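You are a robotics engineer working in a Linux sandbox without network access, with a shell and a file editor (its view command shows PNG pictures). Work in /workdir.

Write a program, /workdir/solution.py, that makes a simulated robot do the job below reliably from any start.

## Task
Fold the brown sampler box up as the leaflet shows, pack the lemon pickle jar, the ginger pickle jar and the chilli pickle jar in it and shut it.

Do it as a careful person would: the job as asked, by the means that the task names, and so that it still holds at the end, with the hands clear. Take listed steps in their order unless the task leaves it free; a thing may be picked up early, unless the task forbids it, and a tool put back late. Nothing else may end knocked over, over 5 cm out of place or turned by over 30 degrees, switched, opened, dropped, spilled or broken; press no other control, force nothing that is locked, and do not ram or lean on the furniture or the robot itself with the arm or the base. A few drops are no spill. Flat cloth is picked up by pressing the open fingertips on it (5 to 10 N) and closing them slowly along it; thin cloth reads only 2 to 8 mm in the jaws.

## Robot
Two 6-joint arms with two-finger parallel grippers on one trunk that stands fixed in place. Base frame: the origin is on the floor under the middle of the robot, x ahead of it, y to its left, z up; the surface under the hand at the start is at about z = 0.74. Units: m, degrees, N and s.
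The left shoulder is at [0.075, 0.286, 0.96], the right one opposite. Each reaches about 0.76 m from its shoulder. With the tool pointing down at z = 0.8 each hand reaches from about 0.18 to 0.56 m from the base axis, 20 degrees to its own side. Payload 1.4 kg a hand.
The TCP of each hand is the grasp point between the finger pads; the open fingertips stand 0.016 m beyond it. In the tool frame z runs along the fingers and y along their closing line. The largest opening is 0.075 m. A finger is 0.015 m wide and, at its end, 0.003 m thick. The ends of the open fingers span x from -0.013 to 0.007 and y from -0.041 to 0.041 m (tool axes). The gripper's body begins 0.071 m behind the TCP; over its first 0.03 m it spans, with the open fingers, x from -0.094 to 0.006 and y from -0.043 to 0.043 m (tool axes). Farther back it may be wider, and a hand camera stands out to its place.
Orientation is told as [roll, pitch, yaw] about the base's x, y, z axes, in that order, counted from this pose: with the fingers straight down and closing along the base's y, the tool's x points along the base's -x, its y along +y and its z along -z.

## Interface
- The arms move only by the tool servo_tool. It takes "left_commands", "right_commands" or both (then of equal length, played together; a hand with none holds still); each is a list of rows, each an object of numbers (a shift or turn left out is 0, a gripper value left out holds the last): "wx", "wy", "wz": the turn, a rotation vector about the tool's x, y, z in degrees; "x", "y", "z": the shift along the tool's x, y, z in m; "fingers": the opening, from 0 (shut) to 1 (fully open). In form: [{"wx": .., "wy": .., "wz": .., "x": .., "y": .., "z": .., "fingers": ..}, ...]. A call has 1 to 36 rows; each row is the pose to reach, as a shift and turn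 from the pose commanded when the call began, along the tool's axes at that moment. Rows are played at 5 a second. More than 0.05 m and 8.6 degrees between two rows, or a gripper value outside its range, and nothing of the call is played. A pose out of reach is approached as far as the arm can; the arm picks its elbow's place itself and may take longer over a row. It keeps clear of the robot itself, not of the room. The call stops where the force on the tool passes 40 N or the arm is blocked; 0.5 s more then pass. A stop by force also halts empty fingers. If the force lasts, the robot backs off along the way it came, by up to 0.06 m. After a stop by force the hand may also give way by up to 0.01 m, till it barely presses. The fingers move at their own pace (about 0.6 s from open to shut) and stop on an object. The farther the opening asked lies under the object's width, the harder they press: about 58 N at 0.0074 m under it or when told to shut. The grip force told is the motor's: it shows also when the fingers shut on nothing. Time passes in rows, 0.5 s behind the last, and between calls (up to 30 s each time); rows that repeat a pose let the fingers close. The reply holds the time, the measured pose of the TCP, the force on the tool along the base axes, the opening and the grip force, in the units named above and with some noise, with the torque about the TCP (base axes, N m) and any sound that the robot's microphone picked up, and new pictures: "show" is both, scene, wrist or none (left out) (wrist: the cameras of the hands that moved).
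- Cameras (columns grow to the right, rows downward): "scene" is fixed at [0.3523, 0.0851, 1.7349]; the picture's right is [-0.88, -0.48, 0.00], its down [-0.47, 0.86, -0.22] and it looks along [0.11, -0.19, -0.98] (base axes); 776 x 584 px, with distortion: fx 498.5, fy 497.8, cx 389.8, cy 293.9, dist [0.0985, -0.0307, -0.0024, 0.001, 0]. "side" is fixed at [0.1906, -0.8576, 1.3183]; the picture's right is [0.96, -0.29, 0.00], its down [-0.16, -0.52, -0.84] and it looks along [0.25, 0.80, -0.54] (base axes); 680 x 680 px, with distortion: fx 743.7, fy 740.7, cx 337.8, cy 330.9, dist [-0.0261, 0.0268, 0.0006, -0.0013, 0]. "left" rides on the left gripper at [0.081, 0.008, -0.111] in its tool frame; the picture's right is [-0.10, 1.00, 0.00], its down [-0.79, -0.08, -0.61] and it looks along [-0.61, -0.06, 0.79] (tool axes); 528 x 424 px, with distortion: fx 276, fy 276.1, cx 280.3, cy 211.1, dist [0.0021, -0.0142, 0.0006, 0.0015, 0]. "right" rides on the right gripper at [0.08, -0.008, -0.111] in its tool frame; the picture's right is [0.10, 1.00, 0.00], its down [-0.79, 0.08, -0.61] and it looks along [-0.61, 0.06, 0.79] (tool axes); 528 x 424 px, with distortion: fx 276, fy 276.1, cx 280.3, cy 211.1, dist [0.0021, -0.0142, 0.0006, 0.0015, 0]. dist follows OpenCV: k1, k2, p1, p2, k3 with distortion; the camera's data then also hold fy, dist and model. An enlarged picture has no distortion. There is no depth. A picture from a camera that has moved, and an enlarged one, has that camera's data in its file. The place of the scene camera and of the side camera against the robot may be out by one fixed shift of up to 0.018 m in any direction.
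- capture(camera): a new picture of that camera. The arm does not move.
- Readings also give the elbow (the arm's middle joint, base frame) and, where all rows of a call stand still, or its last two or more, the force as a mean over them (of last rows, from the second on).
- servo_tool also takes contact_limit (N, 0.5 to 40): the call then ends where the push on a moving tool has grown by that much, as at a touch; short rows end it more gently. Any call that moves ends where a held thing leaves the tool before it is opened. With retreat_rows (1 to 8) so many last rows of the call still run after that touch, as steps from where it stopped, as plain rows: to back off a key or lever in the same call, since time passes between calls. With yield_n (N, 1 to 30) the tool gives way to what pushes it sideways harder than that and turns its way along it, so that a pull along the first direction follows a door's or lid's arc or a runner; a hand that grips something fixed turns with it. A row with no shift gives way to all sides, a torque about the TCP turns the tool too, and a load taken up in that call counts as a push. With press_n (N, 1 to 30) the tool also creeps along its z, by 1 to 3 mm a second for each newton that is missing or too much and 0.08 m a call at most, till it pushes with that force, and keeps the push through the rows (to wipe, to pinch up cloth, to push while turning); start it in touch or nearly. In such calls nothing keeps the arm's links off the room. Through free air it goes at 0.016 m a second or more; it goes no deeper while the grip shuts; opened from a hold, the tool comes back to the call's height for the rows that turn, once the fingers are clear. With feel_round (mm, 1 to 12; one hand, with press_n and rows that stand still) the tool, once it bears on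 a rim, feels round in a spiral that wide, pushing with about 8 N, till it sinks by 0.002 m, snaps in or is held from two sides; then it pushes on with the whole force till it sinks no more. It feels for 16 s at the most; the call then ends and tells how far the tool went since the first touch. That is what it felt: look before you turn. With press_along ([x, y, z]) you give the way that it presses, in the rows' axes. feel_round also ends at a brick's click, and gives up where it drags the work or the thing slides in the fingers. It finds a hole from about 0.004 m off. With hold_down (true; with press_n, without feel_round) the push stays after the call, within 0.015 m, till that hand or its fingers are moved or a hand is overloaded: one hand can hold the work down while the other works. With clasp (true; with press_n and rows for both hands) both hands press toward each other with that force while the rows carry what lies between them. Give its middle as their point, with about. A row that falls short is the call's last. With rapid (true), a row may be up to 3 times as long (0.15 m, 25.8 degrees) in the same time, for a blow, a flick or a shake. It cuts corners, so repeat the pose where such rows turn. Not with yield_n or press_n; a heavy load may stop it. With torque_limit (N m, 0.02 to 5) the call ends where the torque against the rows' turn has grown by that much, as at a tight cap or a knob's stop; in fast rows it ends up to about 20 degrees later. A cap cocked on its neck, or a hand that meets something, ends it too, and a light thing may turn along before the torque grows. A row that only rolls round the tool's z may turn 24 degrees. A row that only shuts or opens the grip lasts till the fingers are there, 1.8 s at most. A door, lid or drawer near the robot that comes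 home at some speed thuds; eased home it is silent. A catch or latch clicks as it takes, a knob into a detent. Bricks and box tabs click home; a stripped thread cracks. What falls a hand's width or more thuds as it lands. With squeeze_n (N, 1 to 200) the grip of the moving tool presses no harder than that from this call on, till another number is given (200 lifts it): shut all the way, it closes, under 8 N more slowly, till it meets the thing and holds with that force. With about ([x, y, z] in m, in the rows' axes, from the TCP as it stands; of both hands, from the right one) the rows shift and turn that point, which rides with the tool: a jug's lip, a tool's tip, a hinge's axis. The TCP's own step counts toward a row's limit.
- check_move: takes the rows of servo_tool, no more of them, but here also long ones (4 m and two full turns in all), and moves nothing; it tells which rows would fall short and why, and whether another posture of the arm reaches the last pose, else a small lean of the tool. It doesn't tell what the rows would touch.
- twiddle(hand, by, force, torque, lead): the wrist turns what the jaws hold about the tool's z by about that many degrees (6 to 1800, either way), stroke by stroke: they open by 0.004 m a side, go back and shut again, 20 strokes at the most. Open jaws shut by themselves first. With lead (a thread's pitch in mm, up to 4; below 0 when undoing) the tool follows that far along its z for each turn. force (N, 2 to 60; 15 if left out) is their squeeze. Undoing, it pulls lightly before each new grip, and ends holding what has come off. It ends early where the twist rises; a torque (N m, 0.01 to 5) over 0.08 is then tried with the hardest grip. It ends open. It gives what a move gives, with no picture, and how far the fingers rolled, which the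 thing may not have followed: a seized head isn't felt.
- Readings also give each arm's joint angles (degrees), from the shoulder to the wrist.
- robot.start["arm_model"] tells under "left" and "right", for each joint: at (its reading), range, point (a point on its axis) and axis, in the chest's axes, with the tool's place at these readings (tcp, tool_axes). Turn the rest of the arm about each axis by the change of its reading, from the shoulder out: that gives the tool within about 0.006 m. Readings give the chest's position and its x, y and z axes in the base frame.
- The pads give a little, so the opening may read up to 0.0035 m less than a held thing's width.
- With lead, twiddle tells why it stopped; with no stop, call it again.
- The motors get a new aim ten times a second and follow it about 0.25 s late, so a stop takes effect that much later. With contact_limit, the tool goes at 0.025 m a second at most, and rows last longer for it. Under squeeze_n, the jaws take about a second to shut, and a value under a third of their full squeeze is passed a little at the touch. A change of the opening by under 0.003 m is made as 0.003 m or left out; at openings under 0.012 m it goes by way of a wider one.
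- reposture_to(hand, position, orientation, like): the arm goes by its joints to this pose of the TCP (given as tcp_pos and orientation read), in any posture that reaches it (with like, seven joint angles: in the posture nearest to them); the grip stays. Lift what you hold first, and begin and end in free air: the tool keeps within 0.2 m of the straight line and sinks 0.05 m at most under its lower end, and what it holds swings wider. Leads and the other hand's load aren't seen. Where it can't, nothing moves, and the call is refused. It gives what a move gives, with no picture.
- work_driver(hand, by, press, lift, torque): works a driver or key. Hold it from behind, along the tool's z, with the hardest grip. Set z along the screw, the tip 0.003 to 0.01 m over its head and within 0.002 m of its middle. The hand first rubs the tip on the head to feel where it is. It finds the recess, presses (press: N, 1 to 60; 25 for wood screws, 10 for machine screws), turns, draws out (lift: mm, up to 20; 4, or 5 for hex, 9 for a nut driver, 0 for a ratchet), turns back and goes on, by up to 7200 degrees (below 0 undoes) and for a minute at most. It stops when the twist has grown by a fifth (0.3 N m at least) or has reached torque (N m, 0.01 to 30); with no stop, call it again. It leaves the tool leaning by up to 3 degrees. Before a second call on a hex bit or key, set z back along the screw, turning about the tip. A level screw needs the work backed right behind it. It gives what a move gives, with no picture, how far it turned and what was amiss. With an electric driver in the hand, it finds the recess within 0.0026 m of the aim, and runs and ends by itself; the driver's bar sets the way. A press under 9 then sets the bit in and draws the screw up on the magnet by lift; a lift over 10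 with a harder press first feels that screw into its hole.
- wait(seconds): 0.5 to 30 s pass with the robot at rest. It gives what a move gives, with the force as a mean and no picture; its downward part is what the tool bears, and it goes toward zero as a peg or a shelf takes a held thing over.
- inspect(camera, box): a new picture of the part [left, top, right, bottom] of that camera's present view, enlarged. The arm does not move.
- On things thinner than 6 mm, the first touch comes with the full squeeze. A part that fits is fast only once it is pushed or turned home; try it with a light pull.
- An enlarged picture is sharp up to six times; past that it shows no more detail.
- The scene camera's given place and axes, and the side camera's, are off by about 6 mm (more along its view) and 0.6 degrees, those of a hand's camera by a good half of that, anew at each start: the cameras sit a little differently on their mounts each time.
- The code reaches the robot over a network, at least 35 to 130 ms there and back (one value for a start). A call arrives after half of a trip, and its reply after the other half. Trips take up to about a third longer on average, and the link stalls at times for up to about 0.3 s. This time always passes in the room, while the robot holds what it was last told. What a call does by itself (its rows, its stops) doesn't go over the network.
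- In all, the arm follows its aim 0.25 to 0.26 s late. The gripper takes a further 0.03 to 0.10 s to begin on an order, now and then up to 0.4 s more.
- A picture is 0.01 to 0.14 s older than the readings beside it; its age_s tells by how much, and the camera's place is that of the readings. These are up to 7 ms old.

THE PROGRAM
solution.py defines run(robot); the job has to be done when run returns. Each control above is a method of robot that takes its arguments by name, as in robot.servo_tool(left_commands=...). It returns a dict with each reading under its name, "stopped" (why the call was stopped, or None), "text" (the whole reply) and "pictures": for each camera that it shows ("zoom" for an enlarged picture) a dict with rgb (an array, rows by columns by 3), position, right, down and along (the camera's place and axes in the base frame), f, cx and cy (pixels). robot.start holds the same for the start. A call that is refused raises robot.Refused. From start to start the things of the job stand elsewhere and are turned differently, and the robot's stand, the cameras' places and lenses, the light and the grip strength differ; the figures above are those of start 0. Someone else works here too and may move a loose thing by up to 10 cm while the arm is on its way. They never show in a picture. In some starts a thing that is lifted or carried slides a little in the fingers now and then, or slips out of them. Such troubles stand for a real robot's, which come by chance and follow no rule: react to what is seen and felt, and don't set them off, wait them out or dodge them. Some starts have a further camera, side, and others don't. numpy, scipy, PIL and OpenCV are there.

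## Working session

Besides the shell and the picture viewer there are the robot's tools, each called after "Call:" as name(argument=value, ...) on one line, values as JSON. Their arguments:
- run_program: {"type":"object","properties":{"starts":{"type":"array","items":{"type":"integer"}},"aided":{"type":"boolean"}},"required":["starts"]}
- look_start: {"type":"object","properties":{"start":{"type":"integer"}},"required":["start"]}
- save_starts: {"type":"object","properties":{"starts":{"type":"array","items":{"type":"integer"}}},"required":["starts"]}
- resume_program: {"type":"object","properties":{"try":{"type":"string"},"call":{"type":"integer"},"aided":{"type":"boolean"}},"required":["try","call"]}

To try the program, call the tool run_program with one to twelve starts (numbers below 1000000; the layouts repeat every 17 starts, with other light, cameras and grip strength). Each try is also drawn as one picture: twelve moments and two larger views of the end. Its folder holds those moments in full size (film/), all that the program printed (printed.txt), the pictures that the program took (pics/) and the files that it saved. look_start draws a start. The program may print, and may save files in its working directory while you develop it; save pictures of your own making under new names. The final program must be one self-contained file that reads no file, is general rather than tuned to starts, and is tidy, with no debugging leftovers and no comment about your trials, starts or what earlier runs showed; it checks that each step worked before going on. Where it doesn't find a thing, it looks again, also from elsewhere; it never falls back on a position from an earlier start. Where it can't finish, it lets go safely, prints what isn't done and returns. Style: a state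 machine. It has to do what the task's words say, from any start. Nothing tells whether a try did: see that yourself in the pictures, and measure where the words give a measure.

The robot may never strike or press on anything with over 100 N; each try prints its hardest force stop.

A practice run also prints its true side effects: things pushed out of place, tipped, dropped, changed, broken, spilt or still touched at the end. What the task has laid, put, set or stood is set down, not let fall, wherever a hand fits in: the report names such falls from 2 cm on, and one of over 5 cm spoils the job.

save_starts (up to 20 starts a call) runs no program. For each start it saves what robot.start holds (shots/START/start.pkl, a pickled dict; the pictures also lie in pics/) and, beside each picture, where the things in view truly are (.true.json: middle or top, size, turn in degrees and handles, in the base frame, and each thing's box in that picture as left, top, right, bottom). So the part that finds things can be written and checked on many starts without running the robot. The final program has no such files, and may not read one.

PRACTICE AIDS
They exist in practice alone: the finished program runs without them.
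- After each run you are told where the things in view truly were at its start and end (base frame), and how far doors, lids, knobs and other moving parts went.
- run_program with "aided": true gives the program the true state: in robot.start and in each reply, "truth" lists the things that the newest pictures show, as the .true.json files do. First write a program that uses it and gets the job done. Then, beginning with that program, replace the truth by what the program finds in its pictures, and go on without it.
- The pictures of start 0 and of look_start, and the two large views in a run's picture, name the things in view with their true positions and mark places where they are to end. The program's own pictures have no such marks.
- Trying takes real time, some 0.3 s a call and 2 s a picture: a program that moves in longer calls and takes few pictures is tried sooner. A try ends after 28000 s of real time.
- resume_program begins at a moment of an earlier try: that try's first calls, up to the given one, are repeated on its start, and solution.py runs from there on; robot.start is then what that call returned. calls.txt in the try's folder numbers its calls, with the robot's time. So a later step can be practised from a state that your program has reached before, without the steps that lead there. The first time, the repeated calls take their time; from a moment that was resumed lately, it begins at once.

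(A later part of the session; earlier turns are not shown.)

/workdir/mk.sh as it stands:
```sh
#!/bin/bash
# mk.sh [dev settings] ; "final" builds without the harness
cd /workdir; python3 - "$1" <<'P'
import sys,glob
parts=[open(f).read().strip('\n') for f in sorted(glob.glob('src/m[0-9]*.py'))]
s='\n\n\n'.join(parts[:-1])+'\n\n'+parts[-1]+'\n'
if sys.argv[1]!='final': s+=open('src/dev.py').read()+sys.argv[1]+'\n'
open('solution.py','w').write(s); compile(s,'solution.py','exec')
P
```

```bash
cd /workdir; sed -n 296,418p src/m5_job.py; ls runs/129_start248 runs/129_start248/film; tail -30 runs/129_start248/calls.txt | cut -c1-200
```

```text
    def get_under_front(self):
        """Sets the near wall upright; then the right hand lifts the tray so that the left fingers get under the front wall."""
        def beside(angle, up=0):
            return self.side(1, 45).jaws(way(angle) * 38 + way(angle - 90) * 5 + UP * up, np.interp(angle, (40, 86), (72, 83)), 0)

        def low(u, z):
            return self.front(25).jaws((u - 86.5, 0, z - HALF), 47, 0, 18)

        self.approach('left', lambda: beside(40, 45))
        self.go('left', [beside(40)] + [beside(angle) for angle in steps(40, 96) + [96] * 3 + steps(96, 55, 3)] + [beside(40), beside(40, 45)])
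        self.tracker.expect('near wall', 73, 4)
        self.approach('left', lambda: low(205, 70))
        grip = self.arms['right'].pose
        self.go('right', [raised(grip, 26)._replace(R=rot(self.tracker.box.axes[:, 1], -6) @ grip.R)], pace=0.25)
        self.go('left', [low(212, 40), low(210, 11), low(168, 9)])
        self.go('right', [raised(grip, 12)], pace=0.3)

    def roll_front(self):
        """One left finger raises the front wall and rolls the inner wall over the ears; the other backs the front wall.
        The inner wall is rocked on the way, which lets an ear that it has caught creep back into its place."""
        def behind(front, roll, closing=0):
            """The inner finger behind the inner wall, with the front wall at one angle and the roll at another."""
            radius = 23 + 10 * max(ramp(front, 55, 90), ramp(roll, 22, 60)) + 8 * ramp(roll, 130, 155)
            tip = way(front) * 49.1 + way(front + roll / 2) * 6.9 + way(front + roll) * radius + way(front + roll - 90) * 3
            lean, gap = np.interp(closing, (90, 135, 158), (60, 85, 91)), np.interp(closing, (90, 135, 158), (60, 41, 28))
            return self.front(25).finger(tip, lean - 13 * ramp(roll, 22, 10), gap * ramp(roll, 22, 72), pitch=16)

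        self.take_far_wall()
        self.carry('right', ROLL_PLACE)
        front, roll = self.tracker.angle('front'), min(90, self.tracker.angle('top') + self.tracker.angle('inner'))
        if front < 20:
            self.get_under_front()
            front, roll = 5, 10
        else:
            entry = behind(front - 8, roll - 12)
            self.travel('left', withdrawn(entry, 60))
            self.go('left', [entry])
        self.press_far_wall(76, 15)
        self.go('left', [behind(a, max(roll, 10 + a * 0.13)) for a in steps(front, 90, 7)])
        self.press_far_wall(88, 15)
        self.go('left', [behind(90, a) for a in steps(max(roll, 22), 90) + [100, 112, 112, 100, 88, 88] * 4])
        self.go('left', [behind(90, a, a) for a in steps(84, 152, 6)])
        for _ in range(3):
            if self.arms['left'].width > 10.8:
                self.go('left', [behind(90, 158, 158)] * 3 + [self.on_roll(25, z, opening, 16, lean) for z, opening, lean in ((10, 18, 90), (11, 10, 88))]
                        + [self.on_roll(25, 12, 0, 16, 87)] * 4)
        require(7.5 < self.arms['left'].width < 11.5, 'the front wall does not roll shut')
        self.pinching.add('left')
        for name, angle in (('front', 90), ('top', 64), ('inner', 116), ('near wall', 89), ('far wall', 89), ('near front ear', 90), ('far front ear', 90)):
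            self.tracker.expect(name, angle, 2)
        self.locate('left')
        self.go('left', [self.on_roll(25, 20, 13, 16)] * 2)
        for newtons in (8, 8, 8, 12, 18):
            self.go('left', [self.on_roll(42, 20, 13, 35)] * 2, squeeze_n=200)
            for squeeze in (200, newtons):
                self.go('left', [self.on_roll(42, 20, 0, 35)] * 5, squeeze_n=squeeze)
            if self.arms['left'].width < 9.6 and self.arms['left'].grip < newtons + 6:
                break
        self.press_far_wall(88, 0)
        self.let_go('right')
        return self.lock_front

    def on_top(self, u, v, z, newtons=0, lean=(0, 0.1)):
        return self.tracker.box.aim((u, v, z), (*lean, -1), (-1, 0, 0), 0, -UP * newtons)

    def lock_front(self):
        """The left hand keeps the roll together while the right fingertips press its tabs into the slots."""
        def on_top(z, newtons=0):
            return self.on_top(81.5, -48, z, newtons)

        self.approach('right', lambda: on_top(85))
        self.rig.heard = ''
        self.go('right', [on_top(z) for z in (66, 60, 56)] + [on_top(53, n) for n in (4, 8, 12)])
        for newtons in (18, 23, 27, 29, 31, 31, 33, 33):
            if 'click' not in self.rig.heard:
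                self.go('right', [on_top(52, newtons - 2), on_top(52, newtons)])
                self.rig.wait(2)
        self.go('right', [on_top(55), on_top(100)])
        require('click' in self.rig.heard, 'the tabs did not click into their slots')
        self.done.add('front wall')
        for name, angle in (('front', 89.5), ('top', 77), ('inner', 102), ('near wall', 89), ('far wall', 89), ('near front ear', 90), ('far front ear', 90)):
            self.tracker.lock(name, angle)
        self.rest('right')
        self.let_go('left')
        return self.back_wall

    # ---- back wall, wings and flap

    def prepare_tipping(self):
        """Sets up the function that tips the tray, which the left hand holds, about a line across it: it gives the
        tray's frame and the hand's aim. The tray slides on the table meanwhile, so that the hand stays within reach."""
        box, aim_for = self.tracker.box, self.grip_on_box('left')

        def tipped(angle, hinge):
            c, s = cs(angle)
            axes, edge = box.axes @ rot(ALONG, -angle), box.point((hinge + (83 - hinge) * (1 - c) + 30 * s, 0, 0))
            tray = Frame(edge - axes[:, 0] * hinge / 1000, axes)
            return tray, aim_for(tray)._replace(at=edge - box.axes[:, 0] * 0.049)
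        self.tipped = tipped

    def level_tray(self):
        """Lays the tray flat again, if the left hand holds it tipped."""
        if self.tipped:
            tipped, self.tipped = self.tipped, None
            tray, flat = tipped(0, 0)
            angle = -rotvec(self.arms['left'].pose.R @ flat.R.T) @ tray.axes[:, 1] / RAD
            if abs(angle) > 4:
                self.go('left', [tipped(a, 88 if angle < 0 else -86.5)[1] for a in steps(angle, 0, 5)])

    def back_wall(self):
        """Tips the tray up onto its back wall, which lies on the table."""
        self.take_front_wall()
        self.carry('left', TIP_PLACE)
        self.prepare_tipping()
        course = [(a, 6 * ramp(a, 0, 25)) for a in steps(0, 89, 5) + [89] * 6] + [(a, 2 * ramp(a, 40, 89)) for a in steps(89, 0, 6)]
        self.go('left', [self.tipped(angle, -86.5)[1]._replace(force=-UP * newtons) for angle, newtons in course])
        self.level_tray()
        require(self.arms['left'].width > 7, 'the box slipped out of the jaws')
        self.tracker.loosen(4)
        require(self.measure('back', (35, 18, 0), 'scene', 'left') > 6, 'the back wall does not stay bent')
        self.done.add('back wall')
        return self.crease_lid

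runs/129_start248:
calls.txt
film
film.png
pics
printed.txt
solution.py

runs/129_start248/film:
00_0s.png
01_38s.png
02_63s.png
03_109s.png
04_140s.png
05_227s.png
06_287s.png
07_423s.png
08_527s.png
09_712s.png
10_789s.png
11_903s.png
324 845.4 s servo_tool
325 845.5 s capture
326 846.1 s inspect
327 846.3 s capture
328 849.7 s servo_tool
329 852.0 s servo_tool
330 854.3 s servo_tool
331 855.8 s servo_tool
332 855.9 s capture
333 856.0 s inspect
334 863.7 s servo_tool
335 866.3 s servo_tool
336 867.8 s servo_tool
337 867.9 s inspect
338 868.2 s capture
339 868.4 s capture
340 868.5 s inspect
341 873.0 s servo_tool
342 876.3 s servo_tool
343 876.4 s capture
344 880.6 s servo_tool
345 885.0 s servo_tool
346 889.3 s servo_tool
347 894.8 s servo_tool
348 896.8 s servo_tool
349 897.0 s inspect
350 897.2 s capture
351 897.5 s capture
352 897.6 s inspect
353 902.5 s servo_tool
```

View /workdir/runs/129_start248/film.png

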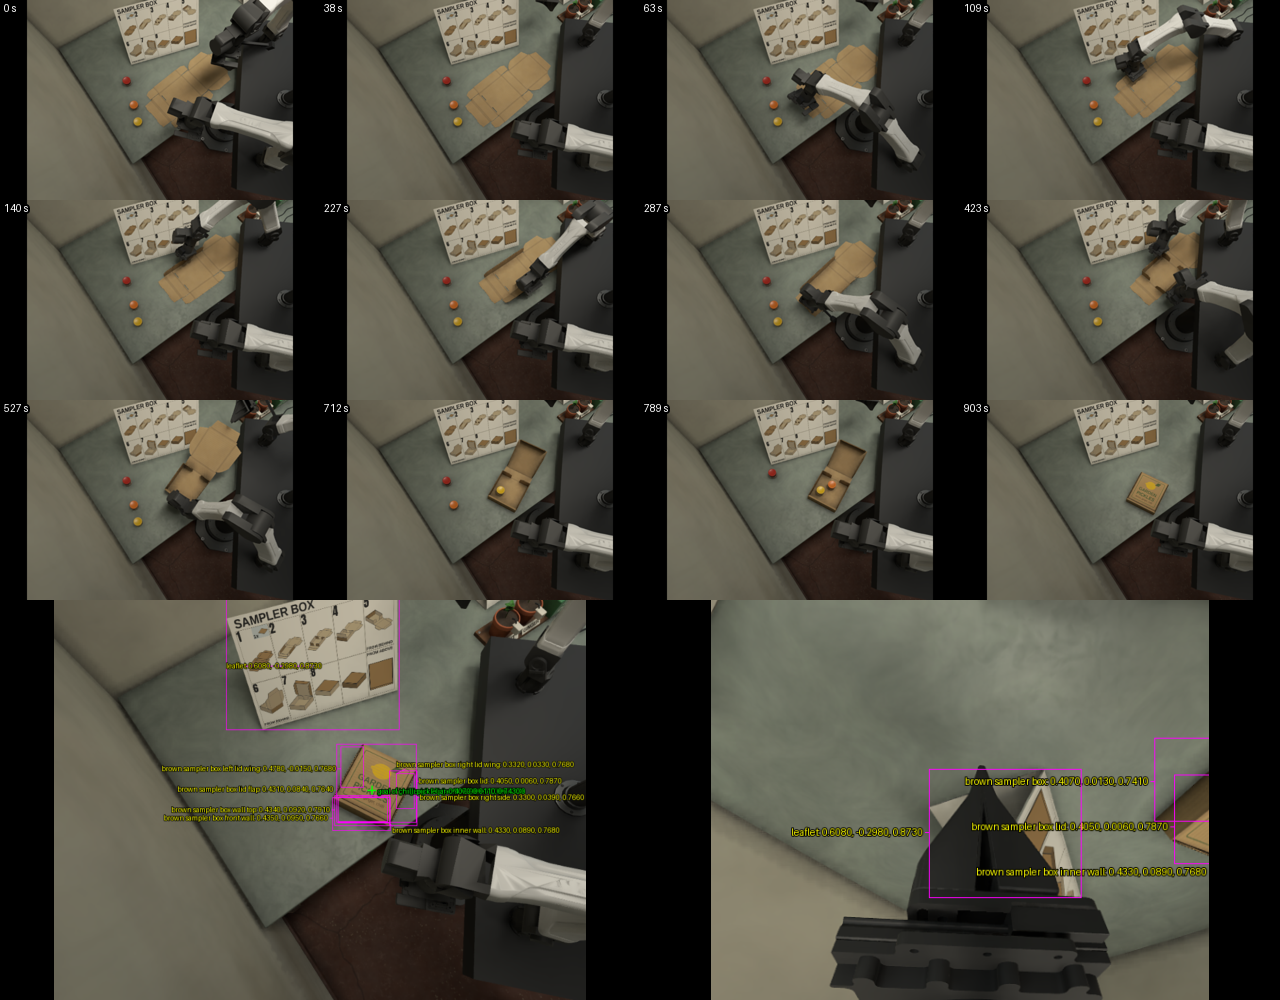

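```bash
cd /workdir && sed -n 45,135p src/m0_geo.py; awk '/def approach/,/def take_front/' src/m4_hands.py | head -60
```

```text
def rotvec(R):
    return Rotation.from_matrix(R).as_rotvec()


def frame(z, x):
    """Tool axes with the fingers along z and the camera towards x."""
    z = unit(z)
    x = unit(np.asarray(x, float) - z * (z @ x))
    return np.stack([x, np.cross(z, x), z], 1)


def facing(azimuth, pitch=0):
    """Tool pointing down, camera behind it, fingers pitched forward towards the azimuth."""
    return rot(UP, azimuth) @ rot([0, 1, 0], -pitch) @ DOWN


def steps(a, b, d=8):
    return list(np.linspace(a, b, int(math.ceil(abs(b - a) / d)) + 1))[1:]


def skew(v):
    return np.array([[0, -v[2], v[1]], [v[2], 0, -v[0]], [-v[1], v[0], 0]])


def bearing(v):
    return math.degrees(math.atan2(v[1], v[0]))


# A pose of the point midway between the fingertips, with the opening in mm and the force
# that the hand is to exert at a point (at the fingertips unless given).
Aim = collections.namedtuple('Aim', 'tip R opening force at', defaults=(None,) * 5)


class Frame:
    """Axes at a point of the room, in which places are told in millimetres."""

    def __init__(self, origin, axes):
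        self.origin, self.axes = np.asarray(origin, float), np.asarray(axes, float)

    def point(self, p):
        return self.origin + np.asarray(p, float) @ self.axes.T / 1000

    def local(self, X):
        return (X - self.origin) @ self.axes * 1000

    def aim(self, tip, fingers, camera, opening=None, force=None, at=None):
        return Aim(self.point(tip), frame(self.axes @ fingers, self.axes @ camera), opening,
                   None if force is None else self.axes @ force, None if at is None else self.point(at))

    def crease(self, point, outward, camera):
        return Crease(self.point(point), self.axes @ np.array([outward, camera, UP], float).T)


def way(angle):
    """Direction of a panel that is folded up by this angle, in the axes of its crease."""
    c, s = cs(angle)
    return np.array([c, 0, s])


class Crease(Frame):
    """Axes at a crease: outward, along it towards the hand's camera, and towards the inside face."""

    def jaws(self, tip, angle, opening, pitch=0, force=None, at=None):
        """The jaws parallel to a panel at this angle, pitched over towards the camera."""
        c, s = cs(pitch)
        return self.aim(tip, -way(angle) * c - ALONG * s, ALONG, opening, force, at)

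    def astride(self, angle, opening, radius, pitch=0, force=None):
        return self.jaws(way(angle) * radius, angle, opening, pitch, force)

    def finger(self, tip, angle, gap, opening=None, pitch=0, force=None):
        """The same, told by the tip of the finger on the inside (gap > 0) or on the outside (gap < 0)."""
        opening = abs(gap) if opening is None else opening
        return self.jaws(tip + way(angle - 90) * gap / 2, angle, opening, pitch, force, tip)


def lying(x, y, heading):
    """The frame of the box when it lies at this place."""
    return Frame([x, y, TABLE], rot(UP, heading))


class Chain:
    """Forward and inverse kinematics of one arm, from the robot's own arm model."""
    JOINTS = [0, 1, 3, 4, 5, 6]
    ELBOW_STRAIGHT, ELBOW_EASY = 17, 33

    def __init__(self, model, chest):
        self.zero = np.array(model['at'])[self.JOINTS] * RAD
        self.limits = (np.array(model['range'])[self.JOINTS] + (1, -1)) * RAD
    def approach(self, hand, goal, *cameras):
        """Goes to goal() and looks, until that place holds still."""
        for _ in range(3):
            aim = goal()
            self.travel(hand, aim)
            self.locate(*cameras, hand)
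            if np.linalg.norm(goal().tip - aim.tip) < 0.015:
                return
        raise Trouble('the box does not stay where it was seen')

    def pinch(self, hand, aim, thinnest, thickest, what):
        """Shuts the jaws. Where the grip stays weak, as on card that they have met askew, they follow it up with a steady squeeze."""
        arm = self.arms[hand]
        self.go(hand, [aim._replace(opening=0)] * 4, squeeze_n=200)
        if arm.grip < 30:
            self.go(hand, [Aim(opening=0)] * 8, squeeze_n=40)
        require(thinnest < arm.width < thickest, f'{what} is not in the jaws')

    def hold_down(self, hand, u, v, pitch):
        """Pins the blank to the table with the shut fingertips."""
        def aim():
            tip = self.tracker.box.point((u, v, 3))
            return Aim(tip, facing(self.arms[hand].radial(tip), pitch), 0)

        self.approach(hand, lambda: raised(aim(), 60))
        self.go(hand, [raised(aim(), z) for z in (25, 12, 6, 2)] + [aim()._replace(force=-UP * n) for n in (4, 8, 8)])
        level = raised(aim(), (self.arms[hand].pose.tip - aim().tip)[2] * 1000)
        self.go(hand, [level._replace(force=-UP * n) for n in (12, 18)])

    def lift_off(self, hand):
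        self.go(hand, [raised(self.arms[hand].pose, z) for z in (10, 70)])

    def side(self, s, u=0):
        return self.tracker.box.crease((u, s * 81.5, HALF), (0, s, 0), (-1, 0, 0))

    def front(self, v=0):
        return self.tracker.box.crease((86.5, v, HALF), (1, 0, 0), ALONG)

    def on_far_wall(self, angle, opening, radius=20, force=None):
        return self.side(-1, -42).astride(angle, opening, radius, 24, force)

    def press_far_wall(self, angle, newtons):
        """Keeps the pinched far wall at an angle and the tray pressed on the table."""
        self.go('right', [self.on_far_wall(angle, 0, self.pinch_radius, -UP * min(newtons, 7))] * 2, pace=0.3)
        if newtons > 7:
            self.pinch_radius = np.linalg.norm(self.side(-1).local(self.arms['right'].pose.tip)[::2])
            self.go('right', [self.on_far_wall(angle, 0, self.pinch_radius, -UP * newtons)])
        self.tracker.expect('far wall', angle, 2)

    def on_roll(self, v, z, opening, pitch, lean=90):
        return self.front(v).jaws((-3.5, 0, z - HALF), lean, opening, pitch)

    def take_far_wall(self):
        if 'right' not in self.pinching:
            self.approach('right', lambda: self.on_far_wall(self.tracker.angle('far wall'), 40, 90))
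            aim = self.on_far_wall(self.tracker.angle('far wall'), 40)
            self.go('right', [aim])
            self.pinch('right', aim, 1, 4.5, 'the far wall')
            self.pinching.add('right')
            self.pinch_radius = np.linalg.norm(self.side(-1).local(self.arms['right'].pose.tip)[::2])
```

```bash
cd /workdir && for d in runs/125_*; do echo $d; grep "press_lid" $d/trace.txt | cut -c1-110; grep -A8 "== press_lid" $d/log.txt | cut -c1-200; done; ls runs/129_start248/pics | tail -12
```

```text
runs/125_start223
342 press_lid:2274 r tip[60. -0. 78.] F[-2.  1. -2.] |3| w0.0 g41
343 press_lid:2274 r tip[83. -1. 79.] F[ 7. -5. -0.] |8| w0.0 g42
344 press_lid:2274 r tip[82. -1. 80.] F[ 4. -3. -0.] |5| w0.0 g41
== press_lid call 338 t739 cpu154
  a125 R approach<press_lid:2272 0:13.2/0.93 Fwi=93+7
== inspect call 345 t767 cpu155
  a126 LS inspect:2281 0:41.2/0.85 [bac 87] [lid 91] [fla 88] top=92-15 inn=87+15
The box is folded, packed and shut.
END call 351 t776 cpu159
runs/125_start226
408 press_lid:2274 r tip[59.  0. 78.] F[ 0. -0. -3.] |3| w0.0 g42
409 press_lid:2274 r tip[83. -0. 79.] F[-5.  1. -0.] |5| w0.0 g42
410 press_lid:2274 r tip[80. -0. 80.] F[-5.  3.  0.] |6| w0.0 g43
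== press_lid call 404 t886 cpu203
  a155 R approach<press_lid:2272 0:15.7/0.92 lid=92-6
== inspect call 411 t915 cpu203
  a156 LS inspect:2281 0:37.6/0.85 [bac 88] [lid 92] [fla 87] top=82-5 inn=97+5 lid=95-2 fla=85+2
The box is folded, packed and shut.
END call 417 t924 cpu206
runs/125_start227
401 press_lid:2274 r tip[60.  0. 78.] F[ 2. -1. -2.] |3| w0.0 g37
402 press_lid:2274 r tip[82. -0. 79.] F[-3.  1. -2.] |4| w0.0 g38
403 press_lid:2274 r tip[82. -1. 79.] F[ 4. -2. -0.] |4| w0.0 g38
== press_lid call 397 t885 cpu192
== inspect call 404 t915 cpu194
  a154 LS inspect:2281 0:40.2/0.86 [bac 87] [lid 91] [fla 90] top=92-15 inn=87+14 Nwa=90-3
The box is folded, packed and shut.
END call 410 t930 cpu200
runs/125_start229
352 press_lid:2274 r tip[57.  1. 77.] F[ 5. -3. -2.] |6| w0.0 g40
353 press_lid:2274 r tip[82. -0. 79.] F[-4.  2.  0.] |5| w0.0 g39
354 press_lid:2274 r tip[80. -0. 79.] F[ 0. -0. -1.] |1| w0.0 g39
== press_lid call 348 t731 cpu152
== inspect call 355 t758 cpu152
  a134 LS inspect:2281 0:35.7/0.81 [bac 87] [lid 91] [fla 90]
The box is folded, packed and shut.
END call 361 t768 cpu157
runs/125_start231
runs/125_start232
433 press_lid:2274 r tip[59.  1. 79.] F[-3.  3. -2.] |4| w0.0 g45
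434 press_lid:2274 r tip[82.  1. 81.] F[-0. -1. -3.] |3| w0.0 g46
435 press_lid:2274 r tip[82.  1. 80.] F[ 6. -3. -1.] |7| w0.0 g46
== press_lid call 429 t918 cpu206
  a162 R approach<press_lid:2272 0:15.1/0.87 lid=94-6 Fwi=89+1
== inspect call 436 t946 cpu207
  a163 LS inspect:2281 0:26.3/0.93 [bac 85] [lid 89] [fla 88] top=92-15 inn=87+15 Nwa=90-3
TROUBLE the lid does not stay shut [('inspect', 2282)]
  a165-167 
END call 444 t948 cpu210
runs/125_start236
359 press_lid:2274 r tip[59. -1. 79.] F[-3.  1. -1.] |3| w0.0 g41
360 press_lid:2274 r tip[83.  0. 80.] F[-1. -0. -3.] |3| w0.0 g41
361 press_lid:2274 r tip[78.  1. 77.] F[-5.  2. -1.] |5| w0.0 g41
== press_lid call 355 t793 cpu161
  a137 R approach<press_lid:2272 0:16.2/0.92 Fwi=96-0
== inspect call 362 t824 cpu162
  a138 LS inspect:2281 0:46.3/0.86 [bac 87] [lid 89] [fla 88] top=93-16 inn=87+15
The box is folded, packed and shut.
END call 368 t834 cpu167
runs/125_start237
380_zoom.json
380_zoom.png
384_right.json
384_right.png
390_zoom.json
390_zoom.png
391_left.json
391_left.png
392_left.json
392_left.png
393_zoom.json
393_zoom.png
```

```bash
cd /workdir && cp solution.py final129.py && ./mk.sh "WATCH={'press_lid':'hand'};SPLIT={('press_lid',17):[4,16]};FROM='tuck_flap'"
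```

```text
(no output)
```

Call:
resume_program(try="125_start226", call=361, aided=true)

```text
start 226: the program ran to its end; ended at 877 s after 35 calls; force stops 0; side effects: none; picture: runs/130_start226/film.png
truly, at the start (base frame, m): brown sampler box middle [0.308, -0.092, 0.741], turned 136.0 degrees; lemon pickle jar middle [0.474, 0.193, 0.76], turned 18.0 degrees; brown sampler box inside top [0.307, -0.093, 0.743], turned 136.0 degrees; ginger pickle jar middle [0.609, 0.067, 0.76], turned -161.0 degrees; chilli pickle jar middle [0.706, 0.008, 0.76], turned -179.0 degrees; brown sampler box left side middle [0.385, -0.165, 0.741], turned to 0.0 degrees (shut 90.0, open 0.0); brown sampler box left back ear middle [0.308, -0.245, 0.741], turned to 0.0 degrees (shut 90.0, open 0.0); brown sampler box right front ear middle [0.309, 0.063, 0.741], turned to -0.0 degrees (shut 90.0, open 0.0); brown sampler box back wall middle [0.231, -0.172, 0.741], turned to -0.0 degrees (shut 90.0, open 0.0); brown sampler box inner wall middle [0.423, 0.029, 0.741], turned to 0.0 degrees (shut 90.0, open 0.0); brown sampler box left front ear middle [0.462, -0.083, 0.741], turned to -0.0 degrees (shut 90.0, open 0.0); brown sampler box wall top middle [0.404, 0.009, 0.741], turned to -0.0 degrees (shut 90.0, open 0.0); brown sampler box front wall middle [0.385, -0.011, 0.741], turned to -0.0 degrees (shut 90.0, open 0.0); brown sampler box left lid wing middle [0.226, -0.317, 0.741], turned to 0.0 degrees (shut 90.0, open 0.0); brown sampler box right side middle [0.231, -0.018, 0.741], turned to 0.0 degrees (shut 90.0, open 0.0); brown sampler box lid middle [0.158, -0.249, 0.741], turned to 0.0 degrees (shut 90.0, open 0.0)
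truly, at the end (base frame, m): brown sampler box middle [0.396, -0.013, 0.741], turned 167.0 degrees; brown sampler box inside top [0.395, -0.014, 0.743], turned 167.0 degrees; brown sampler box wall top middle [0.414, 0.069, 0.791], turned to 76.6 degrees (shut 90.0, open 0.0); brown sampler box front wall middle [0.415, 0.072, 0.766], turned to 89.6 degrees (shut 90.0, open 0.0); brown sampler box inner wall middle [0.413, 0.065, 0.768], turned to 102.3 degrees (shut 90.0, open 0.0); brown sampler box lid flap middle [0.412, 0.061, 0.764], turned to 85.1 degrees (shut 90.0, open 0.0); leaflet middle [0.57, -0.363, 0.873], turned -116.0 degrees; brown sampler box right side middle [0.316, 0.005, 0.766], turned to 89.7 degrees (shut 90.0, open 0.0); brown sampler box right lid wing middle [0.321, 0.0, 0.768], turned to 94.5 degrees (shut 90.0, open 0.0); brown sampler box lid middle [0.394, -0.02, 0.787], turned to 94.7 degrees (shut 90.0, open 0.0); brown sampler box back wall middle [0.376, -0.098, 0.766], turned to 87.6 degrees (shut 90.0, open 0.0); brown sampler box left back ear middle [0.43, -0.106, 0.766], turned to 89.4 degrees (shut 90.0, open 0.0); brown sampler box left lid wing middle [0.468, -0.034, 0.768], turned to 95.7 degrees (shut 90.0, open 0.0); brown sampler box left side middle [0.475, -0.031, 0.766], turned to 89.7 degrees (shut 90.0, open 0.0)
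truly, parts that move: brown sampler box left side turns from 90 (shut) to 0 (open) degrees: 0 at the start, 0 to 89.7 on the way, 89.7 at the end; brown sampler box left back ear turns from 90 (shut) to 0 (open) degrees: 0 at the start, 0 to 93 on the way, 89.4 at the end; brown sampler box right front ear turns from 90 (shut) to 0 (open) degrees: -0 at the start, -0 to 89.6 on the way, 89.6 at the end; brown sampler box back wall turns from 90 (shut) to 0 (open) degrees: -0 at the start, -0 to 89.9 on the way, 87.6 at the end; brown sampler box inner wall turns from 90 (shut) to 0 (open) degrees: 0 at the start, 0 to 102.3 on the way, 102.3 at the end; brown sampler box left front ear turns from 90 (shut) to 0 (open) degrees: -0 at the start, -0 to -0 on the way, -0 at the end; brown sampler box wall top turns from 90 (shut) to 0 (open) degrees: -0 at the start, -0 to 76.6 on the way, 76.6 at the end; brown sampler box front wall turns from 90 (shut) to 0 (open) degrees: -0 at the start, -0 to 89.6 on the way, 89.6 at the end
```

```bash
cd /workdir; d=runs/130_start226; cut -c1-200 $d/log.txt; ls $d/a*.png | tr '\n' ' '; cat $d/calls.txt | tail -16
```

```text
resumed 0.0 /workdir/runs/128_start226/snap363.pkl
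== tuck_flap call 363 t815 cpu1
  a0 LS tuck_flap:2262 0:20.6/0.79 [bac 97] [lid 83] [fla 90] fro=90+0 top=77+0 inn=102-0 bac=88+10 lid=92-9 fla=87+3 Fwa=89-2 FBea=90+1 Fwi=96-4 Nwa=89-1 NFea=90+1 NBea=90+1 Nwi=95+10 box(396 -12 77 
== press_lid call 370 t826 cpu8
  a2 R approach<press_lid:2289 0:10.2/0.87
    press_lid:2291 r tip[59.  1. 58.] F[ 4. -2.  1.] w0.0 g43 a3
    press_lid:2291 r tip[50.  7. 47.] F[ 4. -1.  4.] w0.0 g43 a4 lid=95-12 fla=85+5
    press_lid:2291 r tip[60. -0. 79.] F[-1. -0. -2.] w0.0 g43 a5
    press_lid:2291 r tip[81.  0. 58.] F[-4.  2.  1.] w0.0 g42 a6
    press_lid:2291 r tip[64. 14. 43.] F[ 3. -2. 12.] w0.0 g42 a7
    press_lid:2291 r tip[83.  2. 81.] F[ 6. -4. -1.] w0.0 g42 a8
    press_lid:2291 r tip[81. -0. 58.] F[0. 1. 2.] w0.0 g43 a9
    press_lid:2291 r tip[62. 15. 42.] F[ 3. -2. 17.] w0.0 g42 a10
    press_lid:2291 r tip[80.  1. 79.] F[-4.  2. -0.] w0.0 g43 a11
== inspect call 392 t864 cpu10
  a12 LS inspect:2300 0:36.2/0.86 [bac 88] [lid 93] [fla 87] top=77+8 inn=102-11 bac=88+0 lid=95-2 fla=85+2 err(-0 1 0.2)
The box is folded, packed and shut.
END call 398 t876 cpu17
runs/130_start226/a000.png runs/130_start226/a001.png runs/130_start226/a002.png runs/130_start226/a003.png runs/130_start226/a004.png runs/130_start226/a005.png runs/130_start226/a006.png runs/130_start226/a007.png runs/130_start226/a008.png runs/130_start226/a009.png runs/130_start226/a010.png runs/130_start226/a011.png runs/130_start226/a012.png runs/130_start226/a013.png 381 850.6 s capture
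382 851.8 s servo_tool
383 851.9 s capture
384 853.5 s servo_tool
385 853.6 s capture
386 856.8 s servo_tool
387 856.9 s capture
388 858.3 s servo_tool
389 858.4 s capture
390 864.0 s servo_tool
391 866.7 s servo_tool
392 866.9 s inspect
393 867.4 s capture
394 867.6 s capture
395 867.8 s inspect
396 876.5 s servo_tool
```

```bash
cd /workdir && sed -n 1,100p src/m5_job.py; cat off3.py | head -40; grep -n "def " src/m3_rig.py
```

```text
# ---------------------------------------------------------------- the job

# Where the box is worked on (x, y, heading), so that both arms reach the part in hand.
CLAW_PLACE = (0.395, -0.12, 46)
EAR_PLACE = (0.402, -0.05, 55)
FRONT_EAR_PLACE = (0.385, -0.04, 55)
ROLL_PLACE = (0.335, -0.125, 53)
TIP_PLACE = (0.41, -0.03, 48)
LID_PLACE = (0.415, -0.03, 60)
WING_PLACE = (0.418, -0.02, 51)
SHUT_PLACE = (0.396, -0.028, 75)

# The steps of the job in their order: the state that begins each, and what it gets done.
STEPS = (('side_walls', ('far wall', 'near wall')), ('back_ears', ('near back ear', 'far back ear')),
         ('front_ears', ('near front ear', 'far front ear')), ('roll_front', ('front wall',)), ('back_wall', ('back wall',)),
         ('crease_lid', ('lid crease',)), ('wings', ('near wing', 'far wing')), ('flap', ('flap',)), ('pack', tuple(LIDS)),
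         ('lower_lid', ('flap in the tray',)), ('press_lid', ('shut lid',)))

# The least angles at which the creases have to stay for the later steps.
LEAST = {'near back ear': 84, 'far back ear': 84, 'near front ear': 62, 'far front ear': 70, 'near wing': 86, 'far wing': 86, 'flap': 52}

# The angle of the back wall while a finger holds it against the ears.
HELD_BACK = 86

# The gap in millimetres that the hands should have at a working place, and the shifts that may give it, the smallest first.
ENOUGH_ROOM = 15
PLACE_SHIFTS = np.array(sorted(itertools.product(range(-12, 37, 6), (-8, 0, 8, 16, 24, 36, 48), (-6, -3, 0)),
                               key=lambda shift: math.hypot(*shift[:2], 4 * shift[2]))) * (0.001, 0.001, 1)

TABLE_EDGE = 0.3
POCKETS = ((22, -40, 3), (-38, -6, 3), (25, 21, 3))


class Job(Hands):
    """The state machine: each state does one step, checks it and names the next state."""
    ear_place, flap_place, shut_place, hook = EAR_PLACE, SHUT_PLACE, SHUT_PLACE, None

    def survey(self):
        self.rest_both()
        self.search(np.arange(-180, 180, 5))
        self.see_jars('scene')
        for hand, views in (('right', ((40, 0, 35), (20, 20, -35))), ('left', ((60, 20, 35), (90, 30, -35)))):
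            for u, v, lean in views:
                tip = self.tracker.box.point((u, v, 130))
                tip[:2] = np.clip(tip[:2], (0.34, -0.07), (0.42, 0.05))
                R = facing(self.arms[hand].radial(tip), 15) @ rot([1, 0, 0], lean * 0.6) @ rot(UP, lean)
                self.travel(hand, Aim(tip, R, 75))
                self.see_jars(hand, early=True)
            self.rest(hand)
        self.find_leaflet()
        return self.clear_table

    def room_at(self, place, poses, **creases):
        """The least gap to the room and the robot's body in these poses, if the box lay at this place with these creases."""
        before = self.tracker.state
        self.tracker.put(*place, 1)
        for crease, angle in creases.items():
            self.tracker.expect(crease, angle, 1)
        room = min(self.planner(hand, aim.opening).rate([aim], ignore=('table', 'card', 'jar', 'arm', 'elbow')) for hand, aim in poses())
        self.tracker.state = before
        return room

    def roomy_place(self, usual, poses, **creases):
        """The place nearest to the usual one at which these poses have enough room, or else the one with most room."""
        rooms = []
        for place in usual + PLACE_SHIFTS:
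            rooms.append(self.room_at(place, poses, **creases))
            if rooms[-1] > ENOUGH_ROOM:
                return place
        return usual + PLACE_SHIFTS[np.argmax(rooms - np.linspace(0, 4, len(rooms)))]

    def shutting_poses(self):
        return [('right', self.at_back(-200, 25, 33, gap=20)), ('right', self.at_back(-180, 11, 19)), ('left', self.at_front(147, 90, 62))]

    def choose_places(self):
        """Fits the places at which the hands need most room to this room, and to how the arms have turned out to hang."""
        if 'far back ear' not in self.done:
            self.ear_place = self.roomy_place(EAR_PLACE, lambda: [('right', aim) for aim in self.back_ear_aims(1)[0:12:3]], **{'near wall': 73})
        self.flap_place = self.roomy_place(SHUT_PLACE, lambda: [('right', self.on_flap(self.lid(22), 25, 160, 0)), ('left', self.on_roll(10, 12, 9, 35))], back=16, lid=42)
        self.shut_place = self.roomy_place(SHUT_PLACE, self.shutting_poses)

    def clear_table(self):
        """Stands fallen jars up, and moves those aside that stand where the box is going to be worked on."""
        if loose := [jar for jar in LIDS if jar not in self.done]:
            self.find_jars(loose)
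            self.choose_places()
            places = (CLAW_PLACE, self.ear_place, FRONT_EAR_PLACE, ROLL_PLACE) if 'front wall' not in self.done \
                else (TIP_PLACE, LID_PLACE, WING_PLACE, self.flap_place, self.shut_place) if 'flap' not in self.done else (self.shut_place,)
            swept = self.swept(*places)
            if in_the_way := list(self.fallen) or self.jars_near(swept, 0.031):
                for jar in sorted(in_the_way, key=lambda jar: -self.tracker.jar(jar)[:2].sum()):
                    self.shift_jar(jar, swept)
                self.rest_both()
                return self.clear_table
        return self.next_step()

    def next_step(self):
        return next(getattr(self, state) for state, parts in STEPS if not self.done.issuperset(parts))

    # ---- side walls
exec(open('/workdir/off2.py').read())
from PIL import Image
def data(f):
    j=json.load(open(f[:-4]+'.json')); j['rgb']=np.array(Image.open(f).convert('RGB')); return j
class R_:
    Refused=KeyError
    def capture(s,camera): return dict(text='',pictures={camera:s.pic})
job.rig.robot=R_()
def mkview(f,width=None):
    cam=f[:-4].split('_')[-1].replace('zoom','scene'); job.rig.robot.pic=data(f)
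    if cam in HANDS:
        a=job.arms[cam]; p=Picture(job.rig.robot.pic); Rm=p.axes@a.nominal[1].T; a.q=a.chain.inverse(p.position-Rm@a.nominal[0],Rm)[0]
        if width is not None: a.width=width
    return job.rig.view(cam)
def snaps(run,name): return [f for f in sorted(glob.glob(f'/workdir/runs/{run}/snap*.pkl')) if pickle.load(open(f,'rb'))[1]==name]
def ang(*names): return ' '.join('%s %.0f'%(n,tr.angle(n)) for n in names)
7:def require(condition, problem):
12:def error_modes(chain, q):
31:    def __init__(self):
41:    def placed(x):
45:    def state(self):
49:    def state(self, state):
53:    def box(self):
57:    def box(self, box):
61:    def heading(self):
64:    def angle(self, name):
67:    def panel(self, name, box=None, **creases):
73:    def surface(self):
76:    def reset(self, i, value, spread):
80:    def expect(self, name, angle, spread):
83:    def put(self, x, y, heading, spread):
87:    def loosen(self, spread, **creases):
93:    def lock(self, name, angle):
97:    def kept(self, hand, q):
101:    def error(self, hand, chain, q):
104:    def arrive(self, hand, q):
112:    def observe(self, view):
118:        def place(y):
137:    def calibrate(self, view):
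151:    def jar(self, jar):
154:    def put_jar(self, jar, place, spread):
158:    def sight(self, view, jar):
165:        def miss(x):
183:    def eye(self, view):
190:    def eye(self, error):
201:def hand_balls(opening):
215:    def __init__(self, name, start, tracker):
224:    def read(self, reply):
225:        def value(key):
234:    def pose(self):
239:    def astray(self):
242:    def true_pose(self, q, tip, R):
246:    def radial(self, point):
249:    def distance(self, point):
252:    def solve(self, aim, q=None):
266:    def balls(self, Q, opening, errors=None):
277:    def errors(self, Q):
284:    def __init__(self, robot, tracker):
290:    def rows(self, ways, pace):
309:    def move(self, ways, pace=1.0, holding=False, **options):
337:    def bridge(begin, poses):
342:    def settle(self, hand):
352:    def call(self, control, **arguments):
360:    def take(self, reply):
365:    def wait(self, seconds):
368:    def view(self, camera, centre=None, half=0.3):
403:    def __init__(self, rig, hand, jars, depth, opening, load=0):
411:    def balls(self, Q, errors):
415:    def gaps(self, Q, errors=None):
433:    def rate(self, aims, ignore=()):
444:    def route(self, goal):
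450:        def dense(vias, degrees):
454:        def cost(vias, wanted=0.03):
```

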